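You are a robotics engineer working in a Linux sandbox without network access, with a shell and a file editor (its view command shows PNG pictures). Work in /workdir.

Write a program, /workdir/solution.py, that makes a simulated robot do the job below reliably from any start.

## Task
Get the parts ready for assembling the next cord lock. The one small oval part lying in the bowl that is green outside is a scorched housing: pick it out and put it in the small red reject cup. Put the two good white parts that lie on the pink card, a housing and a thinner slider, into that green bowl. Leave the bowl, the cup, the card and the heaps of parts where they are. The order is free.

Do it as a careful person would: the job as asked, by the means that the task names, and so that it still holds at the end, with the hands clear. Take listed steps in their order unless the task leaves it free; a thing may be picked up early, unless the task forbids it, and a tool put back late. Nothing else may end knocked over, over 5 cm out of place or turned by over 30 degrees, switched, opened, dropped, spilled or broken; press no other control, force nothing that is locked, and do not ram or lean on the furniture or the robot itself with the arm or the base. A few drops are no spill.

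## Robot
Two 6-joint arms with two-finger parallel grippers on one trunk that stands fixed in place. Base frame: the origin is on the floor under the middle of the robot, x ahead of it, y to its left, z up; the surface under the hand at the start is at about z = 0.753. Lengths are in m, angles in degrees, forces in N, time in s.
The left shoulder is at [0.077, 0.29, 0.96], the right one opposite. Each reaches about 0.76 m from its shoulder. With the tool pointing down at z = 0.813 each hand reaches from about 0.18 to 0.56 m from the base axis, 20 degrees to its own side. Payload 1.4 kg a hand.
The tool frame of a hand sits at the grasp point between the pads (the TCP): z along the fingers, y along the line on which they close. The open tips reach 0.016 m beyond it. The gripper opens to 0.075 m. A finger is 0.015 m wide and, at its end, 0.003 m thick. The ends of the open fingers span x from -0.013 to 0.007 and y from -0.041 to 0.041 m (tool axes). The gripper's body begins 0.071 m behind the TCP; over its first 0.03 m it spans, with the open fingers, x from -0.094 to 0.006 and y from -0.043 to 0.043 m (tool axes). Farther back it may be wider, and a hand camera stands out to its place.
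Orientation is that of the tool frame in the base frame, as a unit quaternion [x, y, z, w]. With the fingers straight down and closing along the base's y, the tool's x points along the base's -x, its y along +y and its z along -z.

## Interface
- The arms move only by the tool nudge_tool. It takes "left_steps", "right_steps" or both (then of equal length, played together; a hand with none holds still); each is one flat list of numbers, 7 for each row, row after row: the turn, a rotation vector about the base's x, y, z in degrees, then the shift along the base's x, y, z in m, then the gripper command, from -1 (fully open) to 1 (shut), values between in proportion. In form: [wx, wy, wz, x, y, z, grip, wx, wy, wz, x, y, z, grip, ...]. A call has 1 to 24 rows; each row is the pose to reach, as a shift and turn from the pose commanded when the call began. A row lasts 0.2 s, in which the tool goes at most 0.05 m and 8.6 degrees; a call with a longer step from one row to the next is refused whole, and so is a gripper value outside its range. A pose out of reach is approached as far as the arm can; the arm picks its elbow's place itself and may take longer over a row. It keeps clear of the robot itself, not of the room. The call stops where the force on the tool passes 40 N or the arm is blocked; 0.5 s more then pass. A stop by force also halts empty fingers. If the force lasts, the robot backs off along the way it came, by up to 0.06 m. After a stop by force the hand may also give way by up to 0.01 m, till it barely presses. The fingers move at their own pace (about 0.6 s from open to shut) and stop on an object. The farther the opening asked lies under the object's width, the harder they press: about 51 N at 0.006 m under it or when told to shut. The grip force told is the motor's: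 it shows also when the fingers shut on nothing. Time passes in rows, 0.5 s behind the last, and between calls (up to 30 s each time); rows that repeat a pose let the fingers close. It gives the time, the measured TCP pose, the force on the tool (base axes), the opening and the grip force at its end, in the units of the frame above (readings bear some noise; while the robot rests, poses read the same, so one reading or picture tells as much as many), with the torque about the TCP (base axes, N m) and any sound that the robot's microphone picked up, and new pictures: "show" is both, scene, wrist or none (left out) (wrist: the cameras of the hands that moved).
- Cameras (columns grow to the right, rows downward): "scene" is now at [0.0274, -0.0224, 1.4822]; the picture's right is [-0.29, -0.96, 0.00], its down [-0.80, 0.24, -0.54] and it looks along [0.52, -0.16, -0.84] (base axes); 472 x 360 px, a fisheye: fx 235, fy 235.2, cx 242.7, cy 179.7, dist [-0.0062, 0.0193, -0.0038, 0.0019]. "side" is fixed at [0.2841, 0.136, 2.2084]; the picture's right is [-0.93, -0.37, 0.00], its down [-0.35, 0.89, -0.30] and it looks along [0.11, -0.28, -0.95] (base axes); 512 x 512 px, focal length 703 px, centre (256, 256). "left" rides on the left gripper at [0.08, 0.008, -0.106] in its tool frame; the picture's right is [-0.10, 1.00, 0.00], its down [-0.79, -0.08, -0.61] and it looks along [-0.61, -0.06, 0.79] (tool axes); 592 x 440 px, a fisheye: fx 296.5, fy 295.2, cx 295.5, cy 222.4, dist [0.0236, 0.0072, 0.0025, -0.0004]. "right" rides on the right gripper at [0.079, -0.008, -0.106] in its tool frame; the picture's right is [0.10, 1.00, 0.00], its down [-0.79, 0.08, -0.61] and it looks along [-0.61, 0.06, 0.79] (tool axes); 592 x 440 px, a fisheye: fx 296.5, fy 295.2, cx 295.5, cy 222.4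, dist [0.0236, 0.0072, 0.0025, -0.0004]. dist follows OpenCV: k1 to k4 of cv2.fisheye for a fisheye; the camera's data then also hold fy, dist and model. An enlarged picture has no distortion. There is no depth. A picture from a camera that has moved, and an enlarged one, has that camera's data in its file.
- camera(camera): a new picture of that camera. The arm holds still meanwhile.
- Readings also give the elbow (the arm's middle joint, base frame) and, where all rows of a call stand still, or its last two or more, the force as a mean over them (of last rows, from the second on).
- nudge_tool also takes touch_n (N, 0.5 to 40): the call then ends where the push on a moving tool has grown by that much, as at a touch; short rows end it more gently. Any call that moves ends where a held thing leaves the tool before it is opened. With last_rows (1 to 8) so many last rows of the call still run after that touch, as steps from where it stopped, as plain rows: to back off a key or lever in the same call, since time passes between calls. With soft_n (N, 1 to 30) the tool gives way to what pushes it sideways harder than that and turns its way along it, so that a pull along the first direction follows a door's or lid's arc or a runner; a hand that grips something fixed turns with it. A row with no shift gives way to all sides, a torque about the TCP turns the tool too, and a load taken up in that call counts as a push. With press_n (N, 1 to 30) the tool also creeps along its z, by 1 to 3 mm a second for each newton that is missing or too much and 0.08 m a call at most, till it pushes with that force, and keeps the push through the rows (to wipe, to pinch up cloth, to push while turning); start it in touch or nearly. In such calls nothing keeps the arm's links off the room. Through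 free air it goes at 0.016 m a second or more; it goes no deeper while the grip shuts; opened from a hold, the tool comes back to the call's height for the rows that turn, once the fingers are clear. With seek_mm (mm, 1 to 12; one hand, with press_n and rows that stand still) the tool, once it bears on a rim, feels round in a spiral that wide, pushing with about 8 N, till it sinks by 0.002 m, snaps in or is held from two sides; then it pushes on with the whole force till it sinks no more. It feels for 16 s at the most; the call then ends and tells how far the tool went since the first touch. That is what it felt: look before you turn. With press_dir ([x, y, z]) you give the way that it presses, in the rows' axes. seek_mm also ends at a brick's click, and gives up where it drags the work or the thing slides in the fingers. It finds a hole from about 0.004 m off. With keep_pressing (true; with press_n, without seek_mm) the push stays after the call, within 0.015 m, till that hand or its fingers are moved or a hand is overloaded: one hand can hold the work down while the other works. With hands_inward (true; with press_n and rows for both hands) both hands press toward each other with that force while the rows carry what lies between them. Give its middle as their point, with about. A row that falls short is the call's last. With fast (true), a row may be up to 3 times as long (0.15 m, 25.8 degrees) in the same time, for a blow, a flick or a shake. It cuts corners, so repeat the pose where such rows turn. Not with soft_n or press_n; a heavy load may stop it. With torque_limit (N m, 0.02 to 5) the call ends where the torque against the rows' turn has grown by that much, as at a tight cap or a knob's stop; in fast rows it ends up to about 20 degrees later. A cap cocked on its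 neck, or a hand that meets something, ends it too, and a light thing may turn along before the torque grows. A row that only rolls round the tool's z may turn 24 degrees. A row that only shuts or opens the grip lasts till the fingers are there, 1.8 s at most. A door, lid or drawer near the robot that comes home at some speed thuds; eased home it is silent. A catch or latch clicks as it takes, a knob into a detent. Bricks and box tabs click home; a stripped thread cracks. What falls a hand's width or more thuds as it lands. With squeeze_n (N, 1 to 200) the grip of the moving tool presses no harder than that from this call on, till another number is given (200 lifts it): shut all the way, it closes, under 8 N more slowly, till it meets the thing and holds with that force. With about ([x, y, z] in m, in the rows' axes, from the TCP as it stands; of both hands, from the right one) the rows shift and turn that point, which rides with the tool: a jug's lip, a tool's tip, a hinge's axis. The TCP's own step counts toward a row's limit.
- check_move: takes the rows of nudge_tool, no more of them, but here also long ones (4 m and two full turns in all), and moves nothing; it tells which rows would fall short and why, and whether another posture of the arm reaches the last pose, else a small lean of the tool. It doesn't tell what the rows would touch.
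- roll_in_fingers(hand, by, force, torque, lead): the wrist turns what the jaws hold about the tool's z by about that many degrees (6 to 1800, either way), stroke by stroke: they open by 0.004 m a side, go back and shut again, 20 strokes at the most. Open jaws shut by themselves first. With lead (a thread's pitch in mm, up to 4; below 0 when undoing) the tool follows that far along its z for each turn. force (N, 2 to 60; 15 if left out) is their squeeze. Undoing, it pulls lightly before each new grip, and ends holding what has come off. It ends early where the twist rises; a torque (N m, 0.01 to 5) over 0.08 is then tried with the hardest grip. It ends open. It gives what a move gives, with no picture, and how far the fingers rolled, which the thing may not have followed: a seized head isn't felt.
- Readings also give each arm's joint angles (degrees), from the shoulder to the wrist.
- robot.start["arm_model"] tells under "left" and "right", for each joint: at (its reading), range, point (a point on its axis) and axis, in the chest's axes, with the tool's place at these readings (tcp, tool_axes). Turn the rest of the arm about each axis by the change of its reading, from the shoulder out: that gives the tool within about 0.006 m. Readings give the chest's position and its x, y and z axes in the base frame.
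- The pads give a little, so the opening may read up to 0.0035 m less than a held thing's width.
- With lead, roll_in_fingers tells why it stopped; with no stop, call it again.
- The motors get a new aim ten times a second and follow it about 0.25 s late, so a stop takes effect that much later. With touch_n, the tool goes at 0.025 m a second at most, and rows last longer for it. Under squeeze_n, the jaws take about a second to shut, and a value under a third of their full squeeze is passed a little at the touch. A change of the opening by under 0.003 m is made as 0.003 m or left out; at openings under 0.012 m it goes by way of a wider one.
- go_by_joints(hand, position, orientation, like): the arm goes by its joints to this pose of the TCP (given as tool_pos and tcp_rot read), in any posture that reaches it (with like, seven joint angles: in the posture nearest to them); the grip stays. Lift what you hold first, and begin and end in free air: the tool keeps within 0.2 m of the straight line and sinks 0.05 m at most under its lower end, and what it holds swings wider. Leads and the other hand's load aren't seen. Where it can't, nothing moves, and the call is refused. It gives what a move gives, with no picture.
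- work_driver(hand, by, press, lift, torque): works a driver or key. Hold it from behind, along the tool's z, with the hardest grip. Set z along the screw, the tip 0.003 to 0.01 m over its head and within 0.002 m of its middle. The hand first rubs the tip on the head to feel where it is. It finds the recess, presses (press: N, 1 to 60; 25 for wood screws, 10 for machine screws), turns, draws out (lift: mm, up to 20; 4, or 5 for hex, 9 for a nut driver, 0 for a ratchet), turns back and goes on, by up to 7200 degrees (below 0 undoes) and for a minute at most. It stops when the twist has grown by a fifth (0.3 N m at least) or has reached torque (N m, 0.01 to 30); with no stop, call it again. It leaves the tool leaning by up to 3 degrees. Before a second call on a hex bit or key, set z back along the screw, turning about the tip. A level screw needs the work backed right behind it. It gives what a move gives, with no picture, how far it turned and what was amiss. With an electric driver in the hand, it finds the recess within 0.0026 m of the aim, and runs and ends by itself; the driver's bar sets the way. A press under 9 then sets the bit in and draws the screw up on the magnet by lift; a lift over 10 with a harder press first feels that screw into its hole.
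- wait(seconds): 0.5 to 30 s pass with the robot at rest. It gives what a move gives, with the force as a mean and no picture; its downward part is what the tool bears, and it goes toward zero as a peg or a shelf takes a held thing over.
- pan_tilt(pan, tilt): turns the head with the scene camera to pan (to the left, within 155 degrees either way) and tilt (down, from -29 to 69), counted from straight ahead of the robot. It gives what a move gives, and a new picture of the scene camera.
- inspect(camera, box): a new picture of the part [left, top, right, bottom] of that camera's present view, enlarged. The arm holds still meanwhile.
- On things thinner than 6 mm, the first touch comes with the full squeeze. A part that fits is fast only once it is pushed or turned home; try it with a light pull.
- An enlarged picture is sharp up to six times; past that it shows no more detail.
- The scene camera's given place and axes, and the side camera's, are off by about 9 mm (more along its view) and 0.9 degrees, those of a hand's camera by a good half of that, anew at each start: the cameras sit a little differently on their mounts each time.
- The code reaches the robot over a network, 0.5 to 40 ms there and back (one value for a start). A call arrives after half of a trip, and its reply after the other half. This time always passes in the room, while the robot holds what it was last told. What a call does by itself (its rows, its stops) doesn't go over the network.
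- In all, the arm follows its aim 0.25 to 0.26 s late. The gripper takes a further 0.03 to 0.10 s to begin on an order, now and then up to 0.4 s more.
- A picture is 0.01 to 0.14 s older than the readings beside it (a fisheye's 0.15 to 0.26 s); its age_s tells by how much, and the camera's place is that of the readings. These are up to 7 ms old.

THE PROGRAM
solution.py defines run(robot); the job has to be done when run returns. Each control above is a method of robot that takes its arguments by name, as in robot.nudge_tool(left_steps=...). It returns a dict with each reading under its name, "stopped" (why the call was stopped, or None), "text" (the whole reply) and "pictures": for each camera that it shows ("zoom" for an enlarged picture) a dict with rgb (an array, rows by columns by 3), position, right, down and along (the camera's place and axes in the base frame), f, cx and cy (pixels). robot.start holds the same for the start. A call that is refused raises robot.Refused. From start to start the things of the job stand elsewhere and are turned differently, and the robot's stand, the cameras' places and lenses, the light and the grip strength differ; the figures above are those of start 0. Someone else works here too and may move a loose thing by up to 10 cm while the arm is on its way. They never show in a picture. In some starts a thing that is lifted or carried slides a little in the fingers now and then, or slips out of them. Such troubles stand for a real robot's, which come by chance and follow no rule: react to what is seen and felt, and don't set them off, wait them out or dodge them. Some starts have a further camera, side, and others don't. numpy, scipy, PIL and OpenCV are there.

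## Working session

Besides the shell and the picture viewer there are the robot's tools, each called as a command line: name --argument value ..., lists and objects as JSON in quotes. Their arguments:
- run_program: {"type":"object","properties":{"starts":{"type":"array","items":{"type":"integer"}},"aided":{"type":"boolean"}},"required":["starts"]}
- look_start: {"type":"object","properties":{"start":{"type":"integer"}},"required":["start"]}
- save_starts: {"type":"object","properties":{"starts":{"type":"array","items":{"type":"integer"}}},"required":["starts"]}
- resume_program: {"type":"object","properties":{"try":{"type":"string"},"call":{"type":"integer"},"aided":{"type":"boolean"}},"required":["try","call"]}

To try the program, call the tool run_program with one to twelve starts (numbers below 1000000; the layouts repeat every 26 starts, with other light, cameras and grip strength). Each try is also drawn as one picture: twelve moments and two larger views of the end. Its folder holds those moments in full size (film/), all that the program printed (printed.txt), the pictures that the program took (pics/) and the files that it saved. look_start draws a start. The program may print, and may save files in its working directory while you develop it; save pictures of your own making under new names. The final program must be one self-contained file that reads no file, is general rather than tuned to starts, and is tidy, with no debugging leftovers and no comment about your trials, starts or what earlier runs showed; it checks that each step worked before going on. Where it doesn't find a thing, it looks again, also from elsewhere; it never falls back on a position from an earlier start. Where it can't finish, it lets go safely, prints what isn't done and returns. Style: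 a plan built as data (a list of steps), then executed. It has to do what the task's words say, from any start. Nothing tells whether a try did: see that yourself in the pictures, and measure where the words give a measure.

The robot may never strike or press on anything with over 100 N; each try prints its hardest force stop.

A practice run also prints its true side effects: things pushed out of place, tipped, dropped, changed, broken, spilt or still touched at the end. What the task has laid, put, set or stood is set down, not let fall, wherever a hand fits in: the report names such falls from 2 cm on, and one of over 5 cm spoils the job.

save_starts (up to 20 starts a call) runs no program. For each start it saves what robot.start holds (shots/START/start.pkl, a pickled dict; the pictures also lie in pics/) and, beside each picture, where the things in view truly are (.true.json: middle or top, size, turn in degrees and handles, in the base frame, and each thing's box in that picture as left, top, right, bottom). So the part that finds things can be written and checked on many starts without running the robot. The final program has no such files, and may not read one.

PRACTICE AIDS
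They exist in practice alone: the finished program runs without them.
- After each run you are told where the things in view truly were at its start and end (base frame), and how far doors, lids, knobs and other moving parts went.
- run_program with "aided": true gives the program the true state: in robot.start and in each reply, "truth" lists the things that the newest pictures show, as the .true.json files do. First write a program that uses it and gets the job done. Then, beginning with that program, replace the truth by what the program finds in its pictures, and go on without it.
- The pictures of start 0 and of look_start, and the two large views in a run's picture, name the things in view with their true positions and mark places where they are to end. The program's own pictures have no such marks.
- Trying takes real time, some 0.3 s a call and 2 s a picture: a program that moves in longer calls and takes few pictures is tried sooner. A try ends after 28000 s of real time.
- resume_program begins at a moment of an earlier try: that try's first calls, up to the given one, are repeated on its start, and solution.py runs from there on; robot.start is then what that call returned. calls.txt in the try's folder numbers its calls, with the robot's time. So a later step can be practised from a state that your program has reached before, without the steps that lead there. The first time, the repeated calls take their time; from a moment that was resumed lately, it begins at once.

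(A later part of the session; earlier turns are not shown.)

```bash
cd /workdir && wc -l src/*.py && cat src/a_head.py && cat src/e_job.py
```

```text
  192 src/a_head.py
  287 src/b_vision.py
  184 src/c_parts.py
  344 src/d_arm.py
  407 src/e_job.py
 1414 total
"""Get the parts ready for the next cord lock.

The scorched housing goes from the green bowl into the red cup; the good housing and the
slider go from the pink card into the bowl.  The arms' readings are off by millimetres and
degrees, so every picture of a hand camera is levelled on the rims and the card's edges, and
the parts are measured in it against the fingertips.  Lengths are in m, angles in radians.
"""
import copy
from dataclasses import dataclass, replace
from functools import cache
from itertools import product

import cv2
import numpy as np
from scipy.ndimage import map_coordinates, uniform_filter1d
from scipy.optimize import least_squares, minimize
from scipy.spatial.transform import Rotation

DEG = np.pi / 180
UP = np.array([0.0, 0.0, 1.0])
TABLE = 0.75
GROUND = TABLE + 0.001      # what a part lies on outside the vessels
CLOTH = TABLE + 0.0033      # where the cloth stops a fingertip


# ---------------------------------------------------------------- the things of the job

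@dataclass(frozen=True)
class Vessel:
    """A round vessel, white inside.  Heights count from the table."""
    name: str
    radius: float          # of the white inside, at the rim
    height: float
    floor: float
    floor_radius: float
    wall: tuple            # middle line of the wall as (radius, height) points
    hue: tuple             # direction of the outside's colour in (red, blue) tone
    berth: float           # how far aside of the middle a part is laid, to leave room for another


@dataclass(frozen=True)
class Card:
    name: str
    length: float
    width: float
    height: float


@dataclass(frozen=True)
class Part:
    """A flat oval part with two cord holes."""
    name: str
    length: float
    width: float
    height: float
    roundness: tuple       # of its two long sides: 1 for an ellipse, less for squarer corners
    bevel: float           # radius of its rounded upper and lower edges
    hole_shift: float      # of the holes, toward the first of these sides
    cuts: tuple            # dark slots in its face, as x from and to, y from and to
    scorched: bool = False


BOWL = Vessel("green bowl", 0.0614, 0.050, 0.008, 0.026,
              ((0.028, 0.006), (0.046, 0.022), (0.061, 0.048)), (-0.7, -0.7), 0.01)
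CUP = Vessel("red cup", 0.0381, 0.0365, 0.007, 0.031,
             ((0.035, 0.002), (0.037, 0.034)), (1.0, 0.0), 0.0)
CARD = Card("pink card", 0.1267, 0.076, 0.001)
HOUSING = Part("good housing", 0.0257, 0.0169, 0.0063, (0.78, 0.83), 0.0013, -0.0007,
               ((-0.0022, -0.0012, -0.0027, 0.0013), (0.0012, 0.0022, -0.0027, 0.0013)))
SCORCHED = replace(HOUSING, name="scorched housing", scorched=True)
SLIDER = Part("slider", 0.0226, 0.014, 0.004, (0.84, 0.62), 0.0005, 0.0009, ((-0.0017, 0.0017, 0.001, 0.007),))
REJECT = replace(SLIDER, name="earlier reject")
VESSELS = (BOWL, CUP)
LANDMARKS = (BOWL, CUP, CARD)
HOLE_RADIUS, HOLE_OFFSET, HOLE_DEPTH = 0.0024, 0.0056, 0.0003


@dataclass(frozen=True)
class Spot:
    """Where a part lies: its middle, the direction of its length and what it lies on."""
    part: Part
    xy: np.ndarray
    yaw: float
    level: float
    vessel: Vessel = None
    score: float = 0.0

    @property
    def stop(self):
        """The height at which a fingertip meets the ground here."""
        return max(self.level, CLOTH)

    def gap(self, points):
        """How far plane points lie outside the part."""
        along, across = np.moveaxis(spin(points - self.xy, -self.yaw), -1, 0)
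        straight = (self.part.length - self.part.width) / 2
        return np.hypot(np.maximum(np.abs(along) - straight, 0), across) - self.part.width / 2


# ---------------------------------------------------------------- geometry

def turn(vector):
    return Rotation.from_rotvec(vector).as_matrix()


def turn_vector(matrix):
    return Rotation.from_matrix(matrix).as_rotvec()


def heading(angle):
    return np.stack([np.cos(angle), np.sin(angle)], axis=-1)


def spin(points, angle):
    """Plane points turned about the origin."""
    c, s = np.cos(angle), np.sin(angle)
    return np.asarray(points) @ np.array([[c, s], [-s, c]])


def at_level(xy, z):
    xy = np.asarray(xy, float)
    return np.concatenate([xy, np.full(xy.shape[:-1] + (1,), z)], axis=-1)


def circle(middle, radius, count):
    return np.asarray(middle)[:2] + radius * heading(np.linspace(0, 2 * np.pi, count, endpoint=False))


def distance(a, b):
    return float(np.linalg.norm(np.asarray(a)[:2] - np.asarray(b)[:2]))


def unit(vectors):
    return vectors / (np.linalg.norm(vectors, axis=-1, keepdims=True) + 1e-12)


def oval(part, count=48, inset=0.0):
    """Outline of a part, its length along x."""
    ring = heading(np.linspace(0, 2 * np.pi, count, endpoint=False))
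    power = np.where(ring[:, 1:] > 0, *part.roundness)
    return np.sign(ring) * np.abs(ring) ** power * (np.array([part.length, part.width]) / 2 - inset)


def outline(thing, place):
    """Points on a vessel's rim or the card's edge at place (x, y, yaw), with inward normals."""
    if isinstance(thing, Vessel):
        inward = -heading(np.linspace(0, 2 * np.pi, int(thing.radius * 1300), endpoint=False))
        points = -inward * thing.radius
    else:
        half = np.array([thing.length, thing.width]) / 2
        points, inward = [], []
        for normal in np.array([(1, 0), (-1, 0), (0, 1), (0, -1)]):
            edge = half * np.abs(normal[::-1])
            for share in np.linspace(-0.94, 0.94, int(edge.max() * 500)):
                points.append(-normal * half + share * edge)
                inward.append(normal)
        points, inward = spin(points, place[2]), spin(inward, place[2])
    return at_level(points + place[:2], TABLE + thing.height), at_level(inward, 0.0)


# ---------------------------------------------------------------- the gripper's shape (tool frame)

HEEL = np.array([0.007, 0.0, 0.016])        # the fingertip's corner on the camera's side
TOE = np.array([-0.005, 0.0, 0.016])        # and its other one
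FINGER = np.array([(0.016, -0.005, 0.003), (-0.016, -0.032, 0.008),
                   (-0.040, -0.054, 0.020), (-0.060, -0.090, 0.030)])   # z, far x, thickness
APEX = np.array([0.0057, 0.0012, 0.0152])   # what the hand camera sees as a finger's point


def finger_points(opening, side, depths):
    """Points on the two faces of one finger at the given tool z."""
    far, thick = (np.interp(-depths, -FINGER[:, 0], FINGER[:, i]) for i in (1, 2))
    return np.array([(x, side * (opening / 2 + y), z)
                     for z, far_x, t in zip(depths, far, thick)
                     for x in np.linspace(far_x, HEEL[0], 6) for y in (0.0, t)])


def box_points(low, high, count=5):
    axes = [np.linspace(a, b, count) for a, b in zip(low, high)]
    return np.stack(np.meshgrid(*axes), axis=-1).reshape(-1, 3)


BODY = box_points((-0.094, -0.050, -0.105), (0.006, 0.050, -0.062))
CAMERA_POD = box_points((0.060, -0.026, -0.130), (0.104, 0.026, -0.094), 4)


@cache
def hand_points(opening):
    depths = np.arange(FINGER[0, 0], FINGER[-1, 0], -0.004)
    return np.vstack([finger_points(opening, side, depths) for side in (-1, 1)] + [BODY, CAMERA_POD])


# ---------------------------------------------------------------- the job

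OVERLOOKS = ((0.43, -0.05), (0.33, -0.30), (0.40, 0.25), (0.62, -0.15))     # together they cover the arms' reach
MIDDLE = np.array([0.42, 0.0])
TRIES = 8
LOW = 0.02          # height of the fingertips over the ground for the last look before they touch
STRAY = 0.16        # farthest that a part may be from where it was last known


class GiveUp(Exception):
    """A step can't be done."""


class Job:
    """What is known of the table, and the skills that the plan's steps call."""

    def __init__(self, robot):
        self.robot = robot
        self.arms = [Arm(robot, side) for side in ("right", "left")]
        self.places, self.spots, self.neighbours = {}, {}, []
        self.cloth = np.zeros(3)
        self.load, self.failed = None, []
        self.taken, self.fallen, self.placed = set(), set(), set()

    # ---- looking

    def overlook(self, wanted):
        """Find landmarks with the head camera, and with the hands' where it shows too little."""
        for arm in self.arms:
            arm.park()
        missing, head = set(wanted), self.robot.start["pictures"]["scene"]["position"]
        for xy in map(np.array, OVERLOOKS):
            pan, tilt = np.arctan2(xy[1], xy[0]), np.arctan2(head[2] - TABLE, distance(xy, head))
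            reply = self.robot.pan_tilt(pan=float(pan / DEG), tilt=float(min(tilt / DEG, 68)))
            box = frame(View(reply["pictures"]["scene"]), at_level(circle(xy, 0.3, 12), TABLE))
            view = View(self.robot.inspect(camera="scene", box=box)["pictures"]["zoom"]).balance(xy)
            places = find_landmarks(view, {}, xy, np.array([0.2 * DEG, 0.2 * DEG, 0.002]))[1]
            self.places.update({thing: places[thing] for thing in missing & set(places)})
            missing -= set(places)
            if not missing:
                return
        for xy in map(np.array, OVERLOOKS):
            self.go_look(xy, xy, height=0.2)
            missing -= set(self.look(forget=missing))
            if not missing:
                return
        raise GiveUp("not found: " + ", ".join(thing.name for thing in missing))

    def look(self, forget=()):
        """Level the working arm on a picture of its camera; gives the landmarks that it shows."""
        arm = self.arm
        view = arm.view(self.robot.camera(camera=arm.side)["pictures"][arm.side]).balance(arm.position)
        doubt = np.array([1.2 * DEG, 1.2 * DEG, 0.005] if arm.levelled else [3 * DEG, 3 * DEG, 0.01])
        known = {thing: place for thing, place in self.places.items() if thing not in forget}
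        error, places = find_landmarks(view, known, arm.position, doubt)
        if places:
            arm.correct(error)
        self.places.update(places)
        self.cloth = view.cloth
        return places

    def close_view(self, xy, reach, level):
        view = self.arm.zoom(at_level(circle(xy, reach + 0.025, 12), level))
        if view:
            view.cloth = self.cloth
        return view

    def parts_near(self, xy, reach, level):
        view = self.close_view(xy, reach, level)
        return find_parts(view, self.places, xy, reach, level) if view else []

    def track(self, spot):
        """Measure a part again from close by; it keeps its spot where the fingers or a rim hide it."""
        view = self.close_view(spot.xy, 0.012, spot.level)
        return view and track_part(view, spot, 0.012) or spot

    def take_over(self, arm):
        for other in self.arms:
            if other is not arm:
                other.park()
        self.arm = arm

    def go_look(self, xy, then, swing=0, height=0.125):
        """Bring a camera over a place, with the arm that is best placed for it and for what follows."""
        offers = [(*lookout(arm, xy, swing, height), arm) for arm in ([self.arm] if self.load else self.arms)]
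        cost, pose, arm = min(offers, key=lambda offer: offer[0] + min(lookout(offer[2], then)[0], 20)
                              + 1.5 * (offer[2] is not self.arm))
        if np.isfinite(cost):
            self.take_over(arm)
            arm.travel(pose)

    def visit(self, thing, then):
        """Look at a landmark from above, following it if it has been moved."""
        for swing in (0, 60, -60, None, 0):
            if swing is None:
                self.overlook([thing])
                continue
            for _ in range(3):
                expected = self.places[thing][:2]
                self.go_look(expected, then, swing)
                if thing not in self.look():
                    break
                if distance(self.places[thing], expected) < 0.035:
                    return
        raise GiveUp(f"the {thing.name} can't be seen from near")

    def floor_of(self, thing, part=None):
        """The middle of a vessel's floor, or of the card, as a spot."""
        if thing is CARD:
            return Spot(part, self.places[thing][:2], 0.0, GROUND)
        return Spot(part, self.places[thing][:2], 0.0, TABLE + thing.floor, thing)

    def named(self, spot):
        """A spot whose housing is told by what has been moved so far, where that is surer than its looks."""
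        if spot.part is HOUSING and spot.vessel is BOWL and not self.placed and HOUSING not in self.taken:
            return replace(spot, part=SCORCHED)
        if spot.part is SCORCHED and spot.vessel is not CUP and SCORCHED in self.placed:
            return replace(spot, part=HOUSING)
        return spot

    def pick_out(self, part, xy, reach, level):
        """The part's spot, if the working arm's camera shows it near a place."""
        spots = [self.named(spot) for spot in self.parts_near(xy, reach, level)]
        for spot in spots:
            self.spots.setdefault(spot.part, spot)
        found = min((spot for spot in spots if spot.part == part), key=lambda spot: distance(spot.xy, xy), default=None)
        if found:
            self.spots[part] = found
            self.neighbours = [spot for spot in self.neighbours if distance(spot.xy, xy) > reach]
            self.neighbours += [spot for spot in spots if spot is not found]
        return found

    def locate(self, part, source, target):
        """Seek a part where it was last known, then all round that place and from other sides."""
        if not {source, target} <= set(self.places):
            raise GiveUp("its places aren't found")
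        last, then = self.spots.get(part), self.places[target]
        home = last.vessel if last else source
        self.neighbours = []
        if last and distance(last.xy, self.arm.position) < 0.05 and self.arm.tip_height < HOVER + 0.03:
            self.look()
            found = self.pick_out(part, last.xy, 0.05, last.level)
            if found:
                return found
        if home:
            self.visit(home, then)
            last = self.floor_of(home)
            found = self.pick_out(part, last.xy, 0.06 if home is CARD else 0.035, last.level)
            if found:
                return found
        for swing, height in ((0, 0.14), (70, 0.17), (-70, 0.17), (0, 0.22)):
            self.go_look(last.xy, then, swing, height)
            self.look()
            for xy in (last.xy, *circle(last.xy, STRAY - 0.06, 6)):
                found = self.pick_out(part, xy, 0.06, GROUND)
                if found:
                    return found
            for vessel in VESSELS:
                if swing == 0 and distance(self.places[vessel], last.xy) < STRAY + vessel.radius:
                    self.visit(vessel, then)
                    found = self.pick_out(part, self.places[vessel][:2], 0.035, TABLE + vessel.floor)
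                    if found:
                        return found
        raise GiveUp(f"the {part.name} can't be seen")

    def sight(self, spot, reach):
        """Measure a part again from where the hand is now."""
        found = self.pick_out(spot.part, spot.xy, reach, spot.level)
        if not found:
            raise Mishap(f"the {spot.part.name} isn't seen where it lay")
        return found

    def calibrate(self):
        """Find how the hand camera sits from where it sees the fingertips against the white bowl."""
        arm = self.arm
        arm.open(0.032)
        for swing in (0, 45, -45):
            cost, pose = lookout(arm, self.places[BOWL], swing)
            if arm.calibrated or not np.isfinite(cost):
                continue
            if not arm.levelled:
                arm.travel(pose)
                self.look()
            spot = self.floor_of(BOWL)
            stance = best_stance(arm, replace(spot, level=HOVER), free_options(arm, spot.xy, 0.032, swing=swing), {})
            if stance is None:
                continue
            ahead = 0.025 - (HOVER - TABLE - BOWL.height) * np.tan(32 * DEG + stance.lean)
            arm.travel(stance.pose(spot.xy + ahead * heading(stance.yaw), HOVER))
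            arm.calibrate()

    # ---- handling

    def plan_release(self, load, spot, others=()):
        arm = load.grasp.arm
        options = free_options(arm, spot.xy, round(load.width + 0.008, 3), load.grasp.lean)
        return best_stance(arm, spot, options, self.places, others, load)

    def plan_grasp(self, spot, target, arms):
        """The cheapest grasp, counting in how well that arm then reaches the target."""
        offers = []
        for arm in arms:
            options = grasp_options(spot, [grasp.yaw for grasp in self.failed if grasp.arm is arm])
            grasp = best_stance(arm, spot, options, self.places, self.neighbours)
            if grasp:
                release = self.plan_release(Load(spot, grasp), self.floor_of(target))
                offers.append((grasp.cost + (release.cost if release else 50) + 0.7 * (arm is not self.arm), grasp))
        if not offers:
            raise Mishap(f"no hand gets at the {spot.part.name}")
        return min(offers, key=lambda offer: offer[0])[1]

    def approach(self, spot, target):
        """Bring the best hand over a part; gives the part's spot as seen from there, and the grasp."""
        grasp = self.plan_grasp(spot, target, self.arms)
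        arm = grasp.arm
        self.take_over(arm)
        if not arm.calibrated:
            self.calibrate()
        if not arm.levelled:
            arm.travel(lookout(arm, spot.xy)[1])
            self.look()
        for reach in (0.05, 0.035):
            arm.open(grasp.opening)
            arm.travel(grasp.pose(spot.xy, HOVER))
            self.look()
            aim, yaw, spot = spot.xy, grasp.yaw, self.sight(spot, reach)
            grasp = self.plan_grasp(spot, target, [arm])
            if distance(spot.xy, aim) < 0.012 and np.cos(grasp.yaw - yaw) > 0.97:
                break
        arm.open(grasp.opening)
        arm.travel(grasp.pose(spot.xy, HOVER))
        return spot, grasp

    def straddle(self, spot, grasp):
        """Set the fingers on the ground close to both sides of a part."""
        arm, lead, width = self.arm, np.zeros(2), Load(spot, grasp).width
        arm.settle(grasp.pose(spot.xy, spot.stop + LOW), 0.005)
        spot = self.track(spot)
        for leeway in (0.0025, 0.0025, 0.003, 0.0035, 0.005):
            aim = spot.xy + lead
            arm.touch_down(grasp.pose(aim, spot.stop))
            arm.feel_ground(spot.stop)
            spot = self.track(spot)
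            along, across = spin(arm.miss(grasp.pose(spot.xy, spot.stop))[0][:2], -grasp.yaw)
            if abs(along) < 0.007 and abs(across) < (grasp.opening - width) / 2 - 0.0015:
                arm.open(width + 0.005)
                spot = self.track(spot)
                if abs(spin(arm.miss(grasp.pose(spot.xy, spot.stop))[0][:2], -grasp.yaw)[0]) < leeway:
                    return spot
            lead = 0.7 * arm.miss(grasp.pose(aim, spot.stop))[0][:2] + 0.3 * lead
            arm.open(grasp.opening)
            arm.lift(spot.stop + LOW)
        raise Mishap(f"the fingers don't get beside the {spot.part.name}")

    def pinch(self, load):
        """Close on a part, lightly at first, and see by the opening that it sits square."""
        arm = self.arm
        for close in (lambda: arm.open(load.width - 0.002), arm.shut):
            close()
            if abs(arm.opening - load.width + 0.0003) > 0.001 or arm.reading("gripper_force") < 2:
                raise Mishap(f"the fingers don't have the {load.spot.part.name} by its sides")

    def pick_up(self, spot, target):
        spot, grasp = self.approach(spot, target)
        self.failed.append(grasp)
        load = Load(self.straddle(spot, grasp), grasp)
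        self.pinch(load)
        self.load = load
        self.taken.add(spot.part)
        self.arm.lift()
        self.check_hold()
        self.failed.pop()

    def check_hold(self):
        if not self.arm.holding:
            raise Mishap(f"the {self.load.spot.part.name} has left the fingers")

    def set_down(self, stance, spot):
        """From over a spot, lower the load till it touches, and let go."""
        arm, part = self.arm, self.load.spot.part
        arm.settle(stance.pose(spot.xy, spot.stop + LOW), 0.004)
        self.check_hold()
        arm.touch_down(stance.pose(spot.xy, spot.stop))
        self.spots[part], self.load = replace(spot, part=part, xy=spot.xy + stance.offset), None
        self.fallen.discard(part)
        arm.open(stance.opening)
        arm.lift()

    def hover_over(self, vessel, others=()):
        """Carry the load over a vessel, following it if it has been moved; None if it is out of reach."""
        for _ in range(3):
            spot = self.floor_of(vessel)
            stance = self.plan_release(self.load, spot, others)
            if stance is None:
                return None
            self.arm.travel(stance.pose(spot.xy, HOVER))
            self.check_hold()
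            if vessel not in self.look():
                self.visit(vessel, spot.xy)
            elif distance(self.places[vessel], spot.xy) < 0.015:
                return stance
        raise Mishap(f"the {vessel.name} isn't where it was")

    def put_in(self, vessel):
        """Lay the load on a free part of a vessel's floor, or else where the other hand can fetch it."""
        stance = self.hover_over(vessel)
        if stance:
            floor = self.floor_of(vessel)
            stance = self.hover_over(vessel, self.parts_near(floor.xy, 0.028, floor.level))
        if stance is None:
            return self.lay_aside()
        floor = self.floor_of(vessel)
        self.arm.settle(stance.pose(floor.xy, TABLE + vessel.height + 0.008), 0.003)
        self.set_down(stance, floor)

    def lay_aside(self):
        """Lay the load on the bare table, near the middle of both arms' reach."""
        places = [MIDDLE + offset for offset in product(np.linspace(-0.16, 0.16, 9), repeat=2)]
        for xy in sorted(places, key=lambda xy: distance(xy, MIDDLE)):
            spot = Spot(None, xy, 0.0, GROUND)
            if all(distance(xy, place) > 0.1 for place in self.places.values()):
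                stance = self.plan_release(self.load, spot)
                if stance:
                    self.arm.travel(stance.pose(xy, HOVER))
                    return self.set_down(stance, spot)
        raise Mishap("there is no free place on the table")

    def recover(self):
        """After a mishap: note where a lost part fell, and get the hand clear."""
        arm = self.arm
        arm.rest()
        if self.load and not arm.holding:
            part = self.load.spot.part
            self.spots[part], self.load = Spot(part, arm.position[:2], 0.0, GROUND), None
            self.fallen.add(part)
        if not self.load and arm.opening < 0.026:
            arm.open(0.03)
        arm.lift()

    # ---- the plan's steps

    def survey(self):
        self.overlook(LANDMARKS)

    def bring(self, part, source, target):
        """See to it that a part lies in the target vessel; it is done when it has been seen there."""
        for _ in range(8):
            if self.load:
                self.put_in(target)
            elif self.locate(part, source, target).vessel is target and (part not in self.fallen or len(self.failed) > 2):
                self.placed.add(part)
                self.failed.clear()
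                return
            else:
                self.pick_up(self.spots[part], target)
        raise GiveUp("it doesn't stay there")

    def withdraw(self):
        if self.load:
            self.lay_aside()
        for arm in self.arms:
            arm.park()


@dataclass(frozen=True)
class Step:
    words: str
    action: object
    things: tuple = ()


PLAN = [
    Step("find the bowl, the cup and the card", Job.survey),
    Step("put the scorched housing in the red cup", Job.bring, (SCORCHED, BOWL, CUP)),
    Step("put the good housing in the green bowl", Job.bring, (HOUSING, CARD, BOWL)),
    Step("put the slider in the green bowl", Job.bring, (SLIDER, CARD, BOWL)),
    Step("see that the good housing is still in the bowl", Job.bring, (HOUSING, CARD, BOWL)),
]
WITHDRAW = Step("let go and take the hands away", Job.withdraw)


def carry_out(job, step):
    """Do a step, taking it up again after a mishap; gives None, or why it isn't done."""
    reason = None
    for _ in range(TRIES):
        try:
            if reason:
                job.recover()
            step.action(job, *step.things)
            return None
        except (Mishap, job.robot.Refused) as mishap:
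            reason = str(mishap)
            print(f"Looking again: {reason}.")
        except GiveUp as obstacle:
            return str(obstacle)
    return reason


def run(robot):
    job, undone = Job(robot), []
    for step in PLAN + [WITHDRAW]:
        reason = carry_out(job, step)
        if reason:
            undone.append(f"{step.words} ({reason})")
            carry_out(job, WITHDRAW)
    print("Not done: " + "; ".join(undone) if undone else "Done.")
```

```bash
cd /workdir && cat src/d_arm.py && cat dev/build.sh dev/x.sh dev/sn.sh && ls runs | tail -30
```

```text
# ---------------------------------------------------------------- the arms

HOVER = TABLE + BOWL.height + 0.03      # fingertips at this height pass over the vessels
WIDEST = 0.075
SQUEEZE = 12.0      # N, to hold a part
SHOVE = 25.0        # N, to slide the fingertips over the ground


class Mishap(Exception):
    """A step didn't work; looking again and repeating it may help."""


class Chain:
    """An arm's joints, worked out for many postures at once."""

    def __init__(self, start, side):
        model, chest = start["arm_model"][side], np.transpose(start["chest axes"])
        self.used = np.linalg.norm(model["axis"], axis=1) > 0.5
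        self.home = np.array(model["at"])[self.used] * DEG
        self.limits = np.array(model["range"])[self.used].T * DEG
        self.points = np.array(model["point"])[self.used] @ chest.T + start["chest position"]
        self.axes = unit(np.array(model["axis"])[self.used] @ chest.T)
        self.tcp = chest @ model["tcp"] + start["chest position"]
        self.tool = Rotation.from_matrix(chest @ np.transpose(model["tool_axes"])).as_matrix()

    def forward(self, joints):
        """The tool's positions and rotations, and a point and the direction of each joint's axis."""
        rotation, shift, points, axes = np.tile(np.eye(3), (len(joints), 1, 1)), 0.0, [], []
        for point, axis, angles in zip(self.points, self.axes, (joints - self.home).T):
            points.append(rotation @ point + shift)
            axes.append(rotation @ axis)
            rotation = rotation @ turn(np.outer(angles, axis))
            shift = points[-1] - rotation @ point
        return rotation @ self.tcp + shift, rotation @ self.tool, np.stack(points, 1), np.stack(axes, 1)

    def solve(self, positions, rotations):
        """Joint angles for the poses, and whether they reach them."""
        joints = np.tile(self.home, (len(positions), 1))
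        for _ in range(30):
            position, rotation, points, axes = self.forward(joints)
            miss = np.hstack([positions - position, 0.2 * turn_vector(rotations @ rotation.swapaxes(1, 2))])
            effect = np.concatenate([np.cross(axes, position[:, None] - points), 0.2 * axes], axis=2)
            step = np.linalg.solve(effect @ effect.swapaxes(1, 2) + 1e-4 * np.eye(6), effect @ miss[..., None])[..., 0]
            joints = np.clip(joints + step / np.maximum(np.abs(step).max(axis=1, keepdims=True) / 0.4, 1), *self.limits)
        return joints, np.linalg.norm(miss, axis=1) < 0.001

    def strain(self, positions, rotations):
        """A cost for poses near the stretched arm or a joint's stop; infinite for those beyond."""
        joints, reached = self.solve(positions, rotations)
        room = np.minimum(joints - self.limits[0], self.limits[1] - joints) / DEG
        cost = (np.maximum(40 - room[:, 2], 0) / 15) ** 2 + (np.maximum(15 - room.min(axis=1), 0) / 8) ** 2
        return np.where(reached & (room.min(axis=1) > 4) & (room[:, 2] > 12), cost, np.inf)


class Arm:
    """One arm.  Its poses are its readings, corrected by what its camera has shown of the table."""

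    def __init__(self, robot, side):
        self.robot, self.side = robot, side
        self.chain = Chain(robot.start, side)
        self.tilt, self.shift = np.eye(3), np.zeros(3)
        self.mount = np.zeros(3)            # shift of the camera, in the tool frame
        self.levelled = self.calibrated = self.parked = False
        self.grip = -1.0
        self.reply = robot.start
        self.eye = View(robot.start["pictures"][side])      # the camera, in the tool frame
        self.eye.position = (self.eye.position - self.position) @ self.rotation
        self.eye.axes = self.rotation.T @ self.eye.axes

    def reading(self, name):
        return np.array(self.reply[f"{self.side}_{name}"], float)

    @property
    def position(self):
        return self.reading("tool_pos") + self.shift

    @property
    def rotation(self):
        return self.tilt @ Rotation.from_quat(self.reading("tcp_rot")).as_matrix()

    @property
    def opening(self):
        return float(self.reading("opening"))

    @property
    def holding(self):
        return self.grip == 1.0 and self.opening > 0.0015

    @property
    def tip_height(self):
        upward = self.rotation[2]
        return self.position[2] + min(HEEL @ upward, TOE @ upward) - abs(upward[1]) * self.opening / 2

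    def as_read(self, positions, rotations):
        return positions - self.shift, self.tilt.T @ rotations

    def correct(self, error):
        self.tilt = turn([error[0], error[1], 0.0]) @ self.tilt
        self.shift = self.shift + error[2] * UP
        self.levelled = True

    def feel_ground(self, level):
        """The fingertips touch this level: that tells how far from the camera they are."""
        ray = self.rotation @ (APEX - self.eye.position - self.mount)
        step = ray / ray[2] * np.clip(level - self.tip_height, -0.005, 0.005)
        self.shift, self.mount = self.shift + step, self.mount - step @ self.rotation

    def view(self, picture):
        """A picture of this hand's camera, placed as the hand is, with the gripper masked."""
        view, position, rotation = View(picture), self.position, self.rotation
        view.position = position + self.tilt @ (view.position - self.reading("tool_pos")) + rotation @ self.mount
        view.axes, view.pivot = self.tilt @ view.axes, position
        margin = int(view.focal[0] * (0.008 if self.calibrated else 0.035))
        for side, depths in product((-1, 1), (FINGER[:2, 0], FINGER[1:, 0])):
            view.hide(finger_points(self.opening, side, depths) @ rotation.T + position, margin)
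        view.hide(BODY @ rotation.T + position, 3 * margin)
        return view

    def zoom(self, points):
        """An enlarged view of these points; None if they are out of sight."""
        box = frame(self.eye, (points - self.position) @ self.rotation - self.mount)
        return box and self.view(self.robot.inspect(camera=self.side, box=box)["pictures"]["zoom"])

    def calibrate(self):
        """Shift the camera's mount so that the fingertips, seen against white, are where they belong."""
        rotation = self.rotation
        tips = np.array([APEX * (1, side, 1) + (0, side * self.opening / 2, 0) for side in (-1, 1)])
        tips = tips @ rotation.T + self.position
        view = self.zoom(np.vstack([tips + 0.02 * axis for axis in (*rotation.T, *-rotation.T)]))
        pixels = [find_apex(view, tip, tip - 0.01 * rotation[:, 2]) for tip in tips]
        if any(pixel is None for pixel in pixels):
            return
        per_metre = view.focal[0] / np.linalg.norm(tips[0] - view.position)
        fit = least_squares(lambda shift: np.append((view.project(tips - rotation @ shift) - pixels) / per_metre / 0.0004,
                                                    shift / 0.004), np.zeros(3), x_scale=0.001)
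        if fit.cost < 8:
            self.mount, self.calibrated = fit.x, True

    def play(self, shifts, turns, **options):
        """Go through shifts and turns that count from the pose as it is now."""
        self.parked = False
        shift, rotation = np.zeros(3), np.eye(3)
        for first in range(0, len(shifts), 16):
            rows = [[*turn_vector(turns[i] @ rotation.T) / DEG, *(shifts[i] - shift), self.grip]
                    for i in range(len(shifts))[first:first + 16]]
            steps = [float(value) for row in rows + rows[-1:] * 2 for value in row]
            self.reply = self.robot.nudge_tool(**{f"{self.side}_steps": steps}, **options)
            if self.reply["stopped"]:
                raise Mishap(f"the {self.side} arm stopped: {self.reply['stopped']}")
            shift, rotation = shifts[first + len(rows) - 1], turns[first + len(rows) - 1]

    def nudge(self, shift, twist=(0.0, 0.0, 0.0), pace=0.015, **options):
        count = int(max(np.linalg.norm(shift) / pace, np.linalg.norm(twist) / (5 * DEG))) + 1
        shares = np.arange(1, count + 1)[:, None] / count
        self.play(shares * shift, turn(shares * twist), **options)

    def miss(self, pose):
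        return pose[0] - self.position, turn_vector(pose[1] @ self.rotation.T)

    def settle(self, pose, tolerance):
        """Go straight to a pose, and on by what is missing while friction holds the arm back."""
        for _ in range(6):
            shift, twist = self.miss(pose)
            if np.linalg.norm(shift * (1, 1, 0.5)) < tolerance and np.linalg.norm(twist) < 2 * DEG + 5 * tolerance:
                return
            self.nudge(shift, twist)
        if np.linalg.norm(self.miss(pose)[0]) > 0.012:
            raise Mishap(f"the {self.side} arm doesn't get to its place")

    def lift(self, height=HOVER):
        for _ in range(4):
            if self.tip_height < height - 0.006:
                self.nudge(UP * (height + 0.006 - self.tip_height), pace=0.012)

    def travel(self, pose):
        """Rise clear, then swing the joints evenly to a pose without sinking on the way."""
        self.lift()
        shift, twist = self.miss(pose)
        if np.linalg.norm(shift) > 0.03 or np.linalg.norm(twist) > 10 * DEG:
            start = self.reading("joint angles")[self.chain.used] * DEG
            goal = self.chain.solve(*self.as_read(pose[0][None], pose[1][None]))[0][0]
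            positions, rotations = self.chain.forward(np.linspace(start, goal, 201))[:2]
            positions[:, 2] = np.maximum(positions[:, 2], np.linspace(*positions[[0, -1], 2], 201))
            turned = np.linalg.norm(turn_vector(rotations[1:] @ rotations[:-1].swapaxes(1, 2)), axis=1)
            moved = np.linalg.norm(np.diff(positions, axis=0), axis=1)
            rows = np.cumsum(np.maximum(moved / (0.02 if self.holding else 0.035), turned / (6 * DEG)))
            marks = 1 + np.searchsorted(rows, np.linspace(0, rows[-1], int(rows[-1]) + 2)[1:])
            self.play(positions[marks] - positions[0], rotations[marks] @ rotations[0].T)
        self.settle(pose, 0.005)

    def touch_down(self, pose):
        """Step down toward a pose, keeping over it, till the hand no longer follows."""
        pressed = 0.0
        for _ in range(18):
            shift, twist = self.miss(pose)
            before, free = self.position[2], shift[2] < -0.003 and pressed == 0.0
            self.nudge(np.append(shift[:2] * free, -0.006), twist * free, pace=0.004)
            sunk = before - self.position[2]
            pressed = pressed + 0.006 - sunk if sunk < 0.0025 else 0.0
            if pressed > (0.013 if self.miss(pose)[0][2] > -0.006 else 0.026):
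                break
        if abs(self.miss(pose)[0][2]) > 0.012:
            raise Mishap(f"the {self.side} hand meets the ground at a wrong height")

    def open(self, width):
        grip = 1 - 2 * width / WIDEST
        if grip != self.grip:
            self.grip = grip
            self.nudge(np.zeros(3), squeeze_n=SHOVE)

    def shut(self):
        self.grip = 1.0
        self.nudge(np.zeros(3), squeeze_n=SQUEEZE)

    def rest(self):
        self.reply = self.robot.wait(seconds=1.5)

    def park(self):
        """Go up and to this arm's own side, out of the other's way and the head camera's view."""
        if not self.parked:
            self.travel(tool_poses(np.array([0.25, 0.42 * np.sign(self.chain.points[0, 1]), 1.01]), 0.0, 0.0))
            self.parked = True


# ---------------------------------------------------------------- choosing how to hold the hand

LEANS = np.arange(0, 46, 5) * DEG
PINCH = (np.array([0, 5, 10, 20, 40]) * DEG, (0.006, 0.004, 0.003, 0.0015, 0.0))    # by lean: heel to the grip's middle


def tool_poses(point, yaw, lean):
    """Poses that pinch at a point on the ground, the fingers leaning forward along the yaw."""
    rotation = Rotation.from_euler("ZY", np.stack([yaw, np.negative(lean)], axis=-1)).as_matrix() * (-1, 1, -1)
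    ahead = heading(yaw) * np.interp(lean, *PINCH)[..., None]
    return point - rotation @ HEEL - at_level(ahead, 0.0), rotation


@dataclass(frozen=True)
class Stance:
    """How a hand stands at a spot, with its fingers opened so far."""
    arm: Arm
    yaw: float
    lean: float
    opening: float
    offset: np.ndarray
    cost: float

    def pose(self, xy, z):
        return tool_poses(at_level(xy[:2] + self.offset, z), self.yaw, self.lean)


@dataclass(frozen=True)
class Load:
    """A part in the fingers: where and how it was taken."""
    spot: Spot
    grasp: Stance

    @property
    def angle(self):
        """Between the part's length and the hand's yaw, once the fingers have squared it."""
        return round((self.spot.yaw - self.grasp.yaw) / (np.pi / 2)) * np.pi / 2

    @property
    def width(self):
        return self.spot.part.width if abs(np.cos(self.angle)) > 0.5 else self.spot.part.length


def wall_gap(points, inside, places):
    """For each set of points, its least gap to the vessels; it dips into the one named, if any."""
    height, gap = points[..., 2] - TABLE, np.ones(points.shape[:-1])
    for vessel in (vessel for vessel in VESSELS if vessel in places):
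        radius = np.linalg.norm(points[..., :2] - places[vessel][:2], axis=-1)
        radii, heights = np.transpose(vessel.wall)
        aside = np.interp(height, heights, radii) - radius if vessel is inside else radius - vessel.radius
        gap = np.minimum(gap, np.maximum(height - vessel.height, aside - 0.002))
    return gap.min(axis=-1)


def part_gap(points, others):
    """For each set of points, its least gap to the parts at these spots."""
    gap = np.ones(points.shape[:-1])
    for other in others:
        gap = np.minimum(gap, np.maximum(points[..., 2] - other.level - other.part.height, other.gap(points[..., :2])))
    return gap.min(axis=-1)


def best_stance(arm, spot, options, places, others=(), load=None):
    """The cheapest of the options (yaw, lean, opening, cost) at a spot, or None.

    With a load, the stance also gets the offset from the spot at which there is most room."""
    yaws, leans, openings, costs = np.transpose(options)
    point = at_level(spot.xy, spot.stop)
    positions, rotations = tool_poses(point, yaws, leans)
    costs = costs + np.maximum(*(arm.chain.strain(*arm.as_read(positions + rise * UP, rotations))
                                 for rise in (0.0, HOVER - spot.stop)))
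    berths, berth_costs, best = np.zeros((1, 2)), 0.0, None
    if load and spot.vessel:
        berths = np.array(list(product(np.linspace(-0.015, 0.015, 7), np.linspace(-0.015, 0.015, 9))))
        berth_costs = (berths[:, 0] / 0.025) ** 2 + ((np.abs(berths[:, 1]) - spot.vessel.berth) / 0.01) ** 2
    for i in np.argsort(costs):
        if costs[i] >= (best.cost if best else np.inf):
            break
        points = hand_points(openings[i]) @ rotations[i].T + positions[i]
        offsets = at_level(spin(berths, yaws[i] + (load.angle if load else 0.0)), 0.0)[:, None]
        if load:
            points = np.vstack([points, point + at_level(spin(oval(load.spot.part, 16), yaws[i] + load.angle), 0.0)])
        walls, parts = wall_gap(points + offsets, spot.vessel, places), part_gap(points + offsets, others)
        camera = positions[i] + rotations[i] @ arm.eye.position + 0.01 * UP
        sight = wall_gap(np.linspace(point + FACE * UP, camera, 40), spot.vessel, places)
        total = (costs[i] + berth_costs + (np.maximum(0.005 - walls, 0) / 0.002) ** 2
                 + (np.clip(0.004 - parts, 0, 0.008) / 0.0025) ** 2
                 + np.clip(1 - sight / 0.008, 0, 2) * (0.5 if load else 3.0) + np.where(walls < -0.001, np.inf, 0))
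        if total.min() < (best.cost if best else np.inf):
            best = Stance(arm, yaws[i], leans[i], openings[i], offsets[total.argmin(), 0, :2], total.min())
    return best


def grasp_options(spot, failed):
    """Ways to take a part: across its width if possible, and not at a yaw that has failed."""
    options = []
    for quarter, skew, lean in product(range(4), (-12, -6, 0, 6, 12), LEANS):
        yaw, lengthwise = spot.yaw + (quarter * 90 + skew) * DEG, quarter % 2
        opening = (spot.part.length if lengthwise else spot.part.width) + (0.013 if spot.vessel or lengthwise else 0.02)
        cost = (lean / (20 * DEG)) ** 2 * (1 + 0.6 * lengthwise) + 2.0 * lengthwise + (skew / 12) ** 2
        options.append((yaw, lean, opening, cost + sum(np.cos(yaw - other) > 0.8 for other in failed)))
    return options


def free_options(arm, xy, opening, lean=0.0, swing=0):
    """Ways to hold the hand at any yaw; best is that lean, and that swing (degrees) from straight out."""
    outward = np.arctan2(*(xy[:2] - arm.chain.points[0, :2])[::-1])
    return [(outward + angle * DEG, each, opening,
             ((each - lean) / (20 * DEG)) ** 2 + ((angle - swing) / (30 if swing else 80)) ** 2)
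            for angle, each in product(range(-90, 91, 15), LEANS)]


def lookout(arm, xy, swing=0, height=0.125):
    """The cost of a pose that points at a place on the table from that height, and the pose."""
    yaws, leans, _, costs = np.transpose(free_options(arm, xy, 0.0, swing=swing))
    positions, rotations = tool_poses(at_level(xy[:2], TABLE), yaws, leans)
    positions = positions - rotations[:, :, 2] * (height / np.cos(leans))[:, None]
    costs = costs + arm.chain.strain(*arm.as_read(positions, rotations))
    best = costs.argmin()
    return costs[best], (positions[best], rotations[best])
#!/bin/bash
# build.sh [dev]
cd /workdir
python - "$1" <<'P'
import glob,sys
s='\n\n\n'.join(open(f).read().strip('\n') for f in sorted(glob.glob('src/*.py')))+'\n'
if sys.argv[1]=='dev': s+=open('dev/devlog.py').read()
open('solution.py','w').write(s); compile(s,'solution.py','exec'); print(s.count('\n'),'lines')
P
#!/bin/bash
cd /workdir; dev/build.sh dev; cat dev/$1.py >> solution.py; echo "$2" >> solution.py
#!/bin/bash
# short notes
for r in "$@"; do echo "== $r"; grep -vE "nudge|travel|TOUCH|feel|look |parts |track |-- " /workdir/runs/${r/_/_start}/notes.txt | cut -c1-170; done
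005_start13
005_start4
005_start5
005_start9
006_start0
006_start2
007_start0
008_start0
008_start11
009_start13
009_start4
010_start4
011_start4
012_start4
013_start13
013_start4
014_start6
015_start6
016_start11
016_start4
017_start11
017_start4
018_start11
018_start4
019_start0
019_start11
019_start16
019_start19
019_start3
019_start7
```

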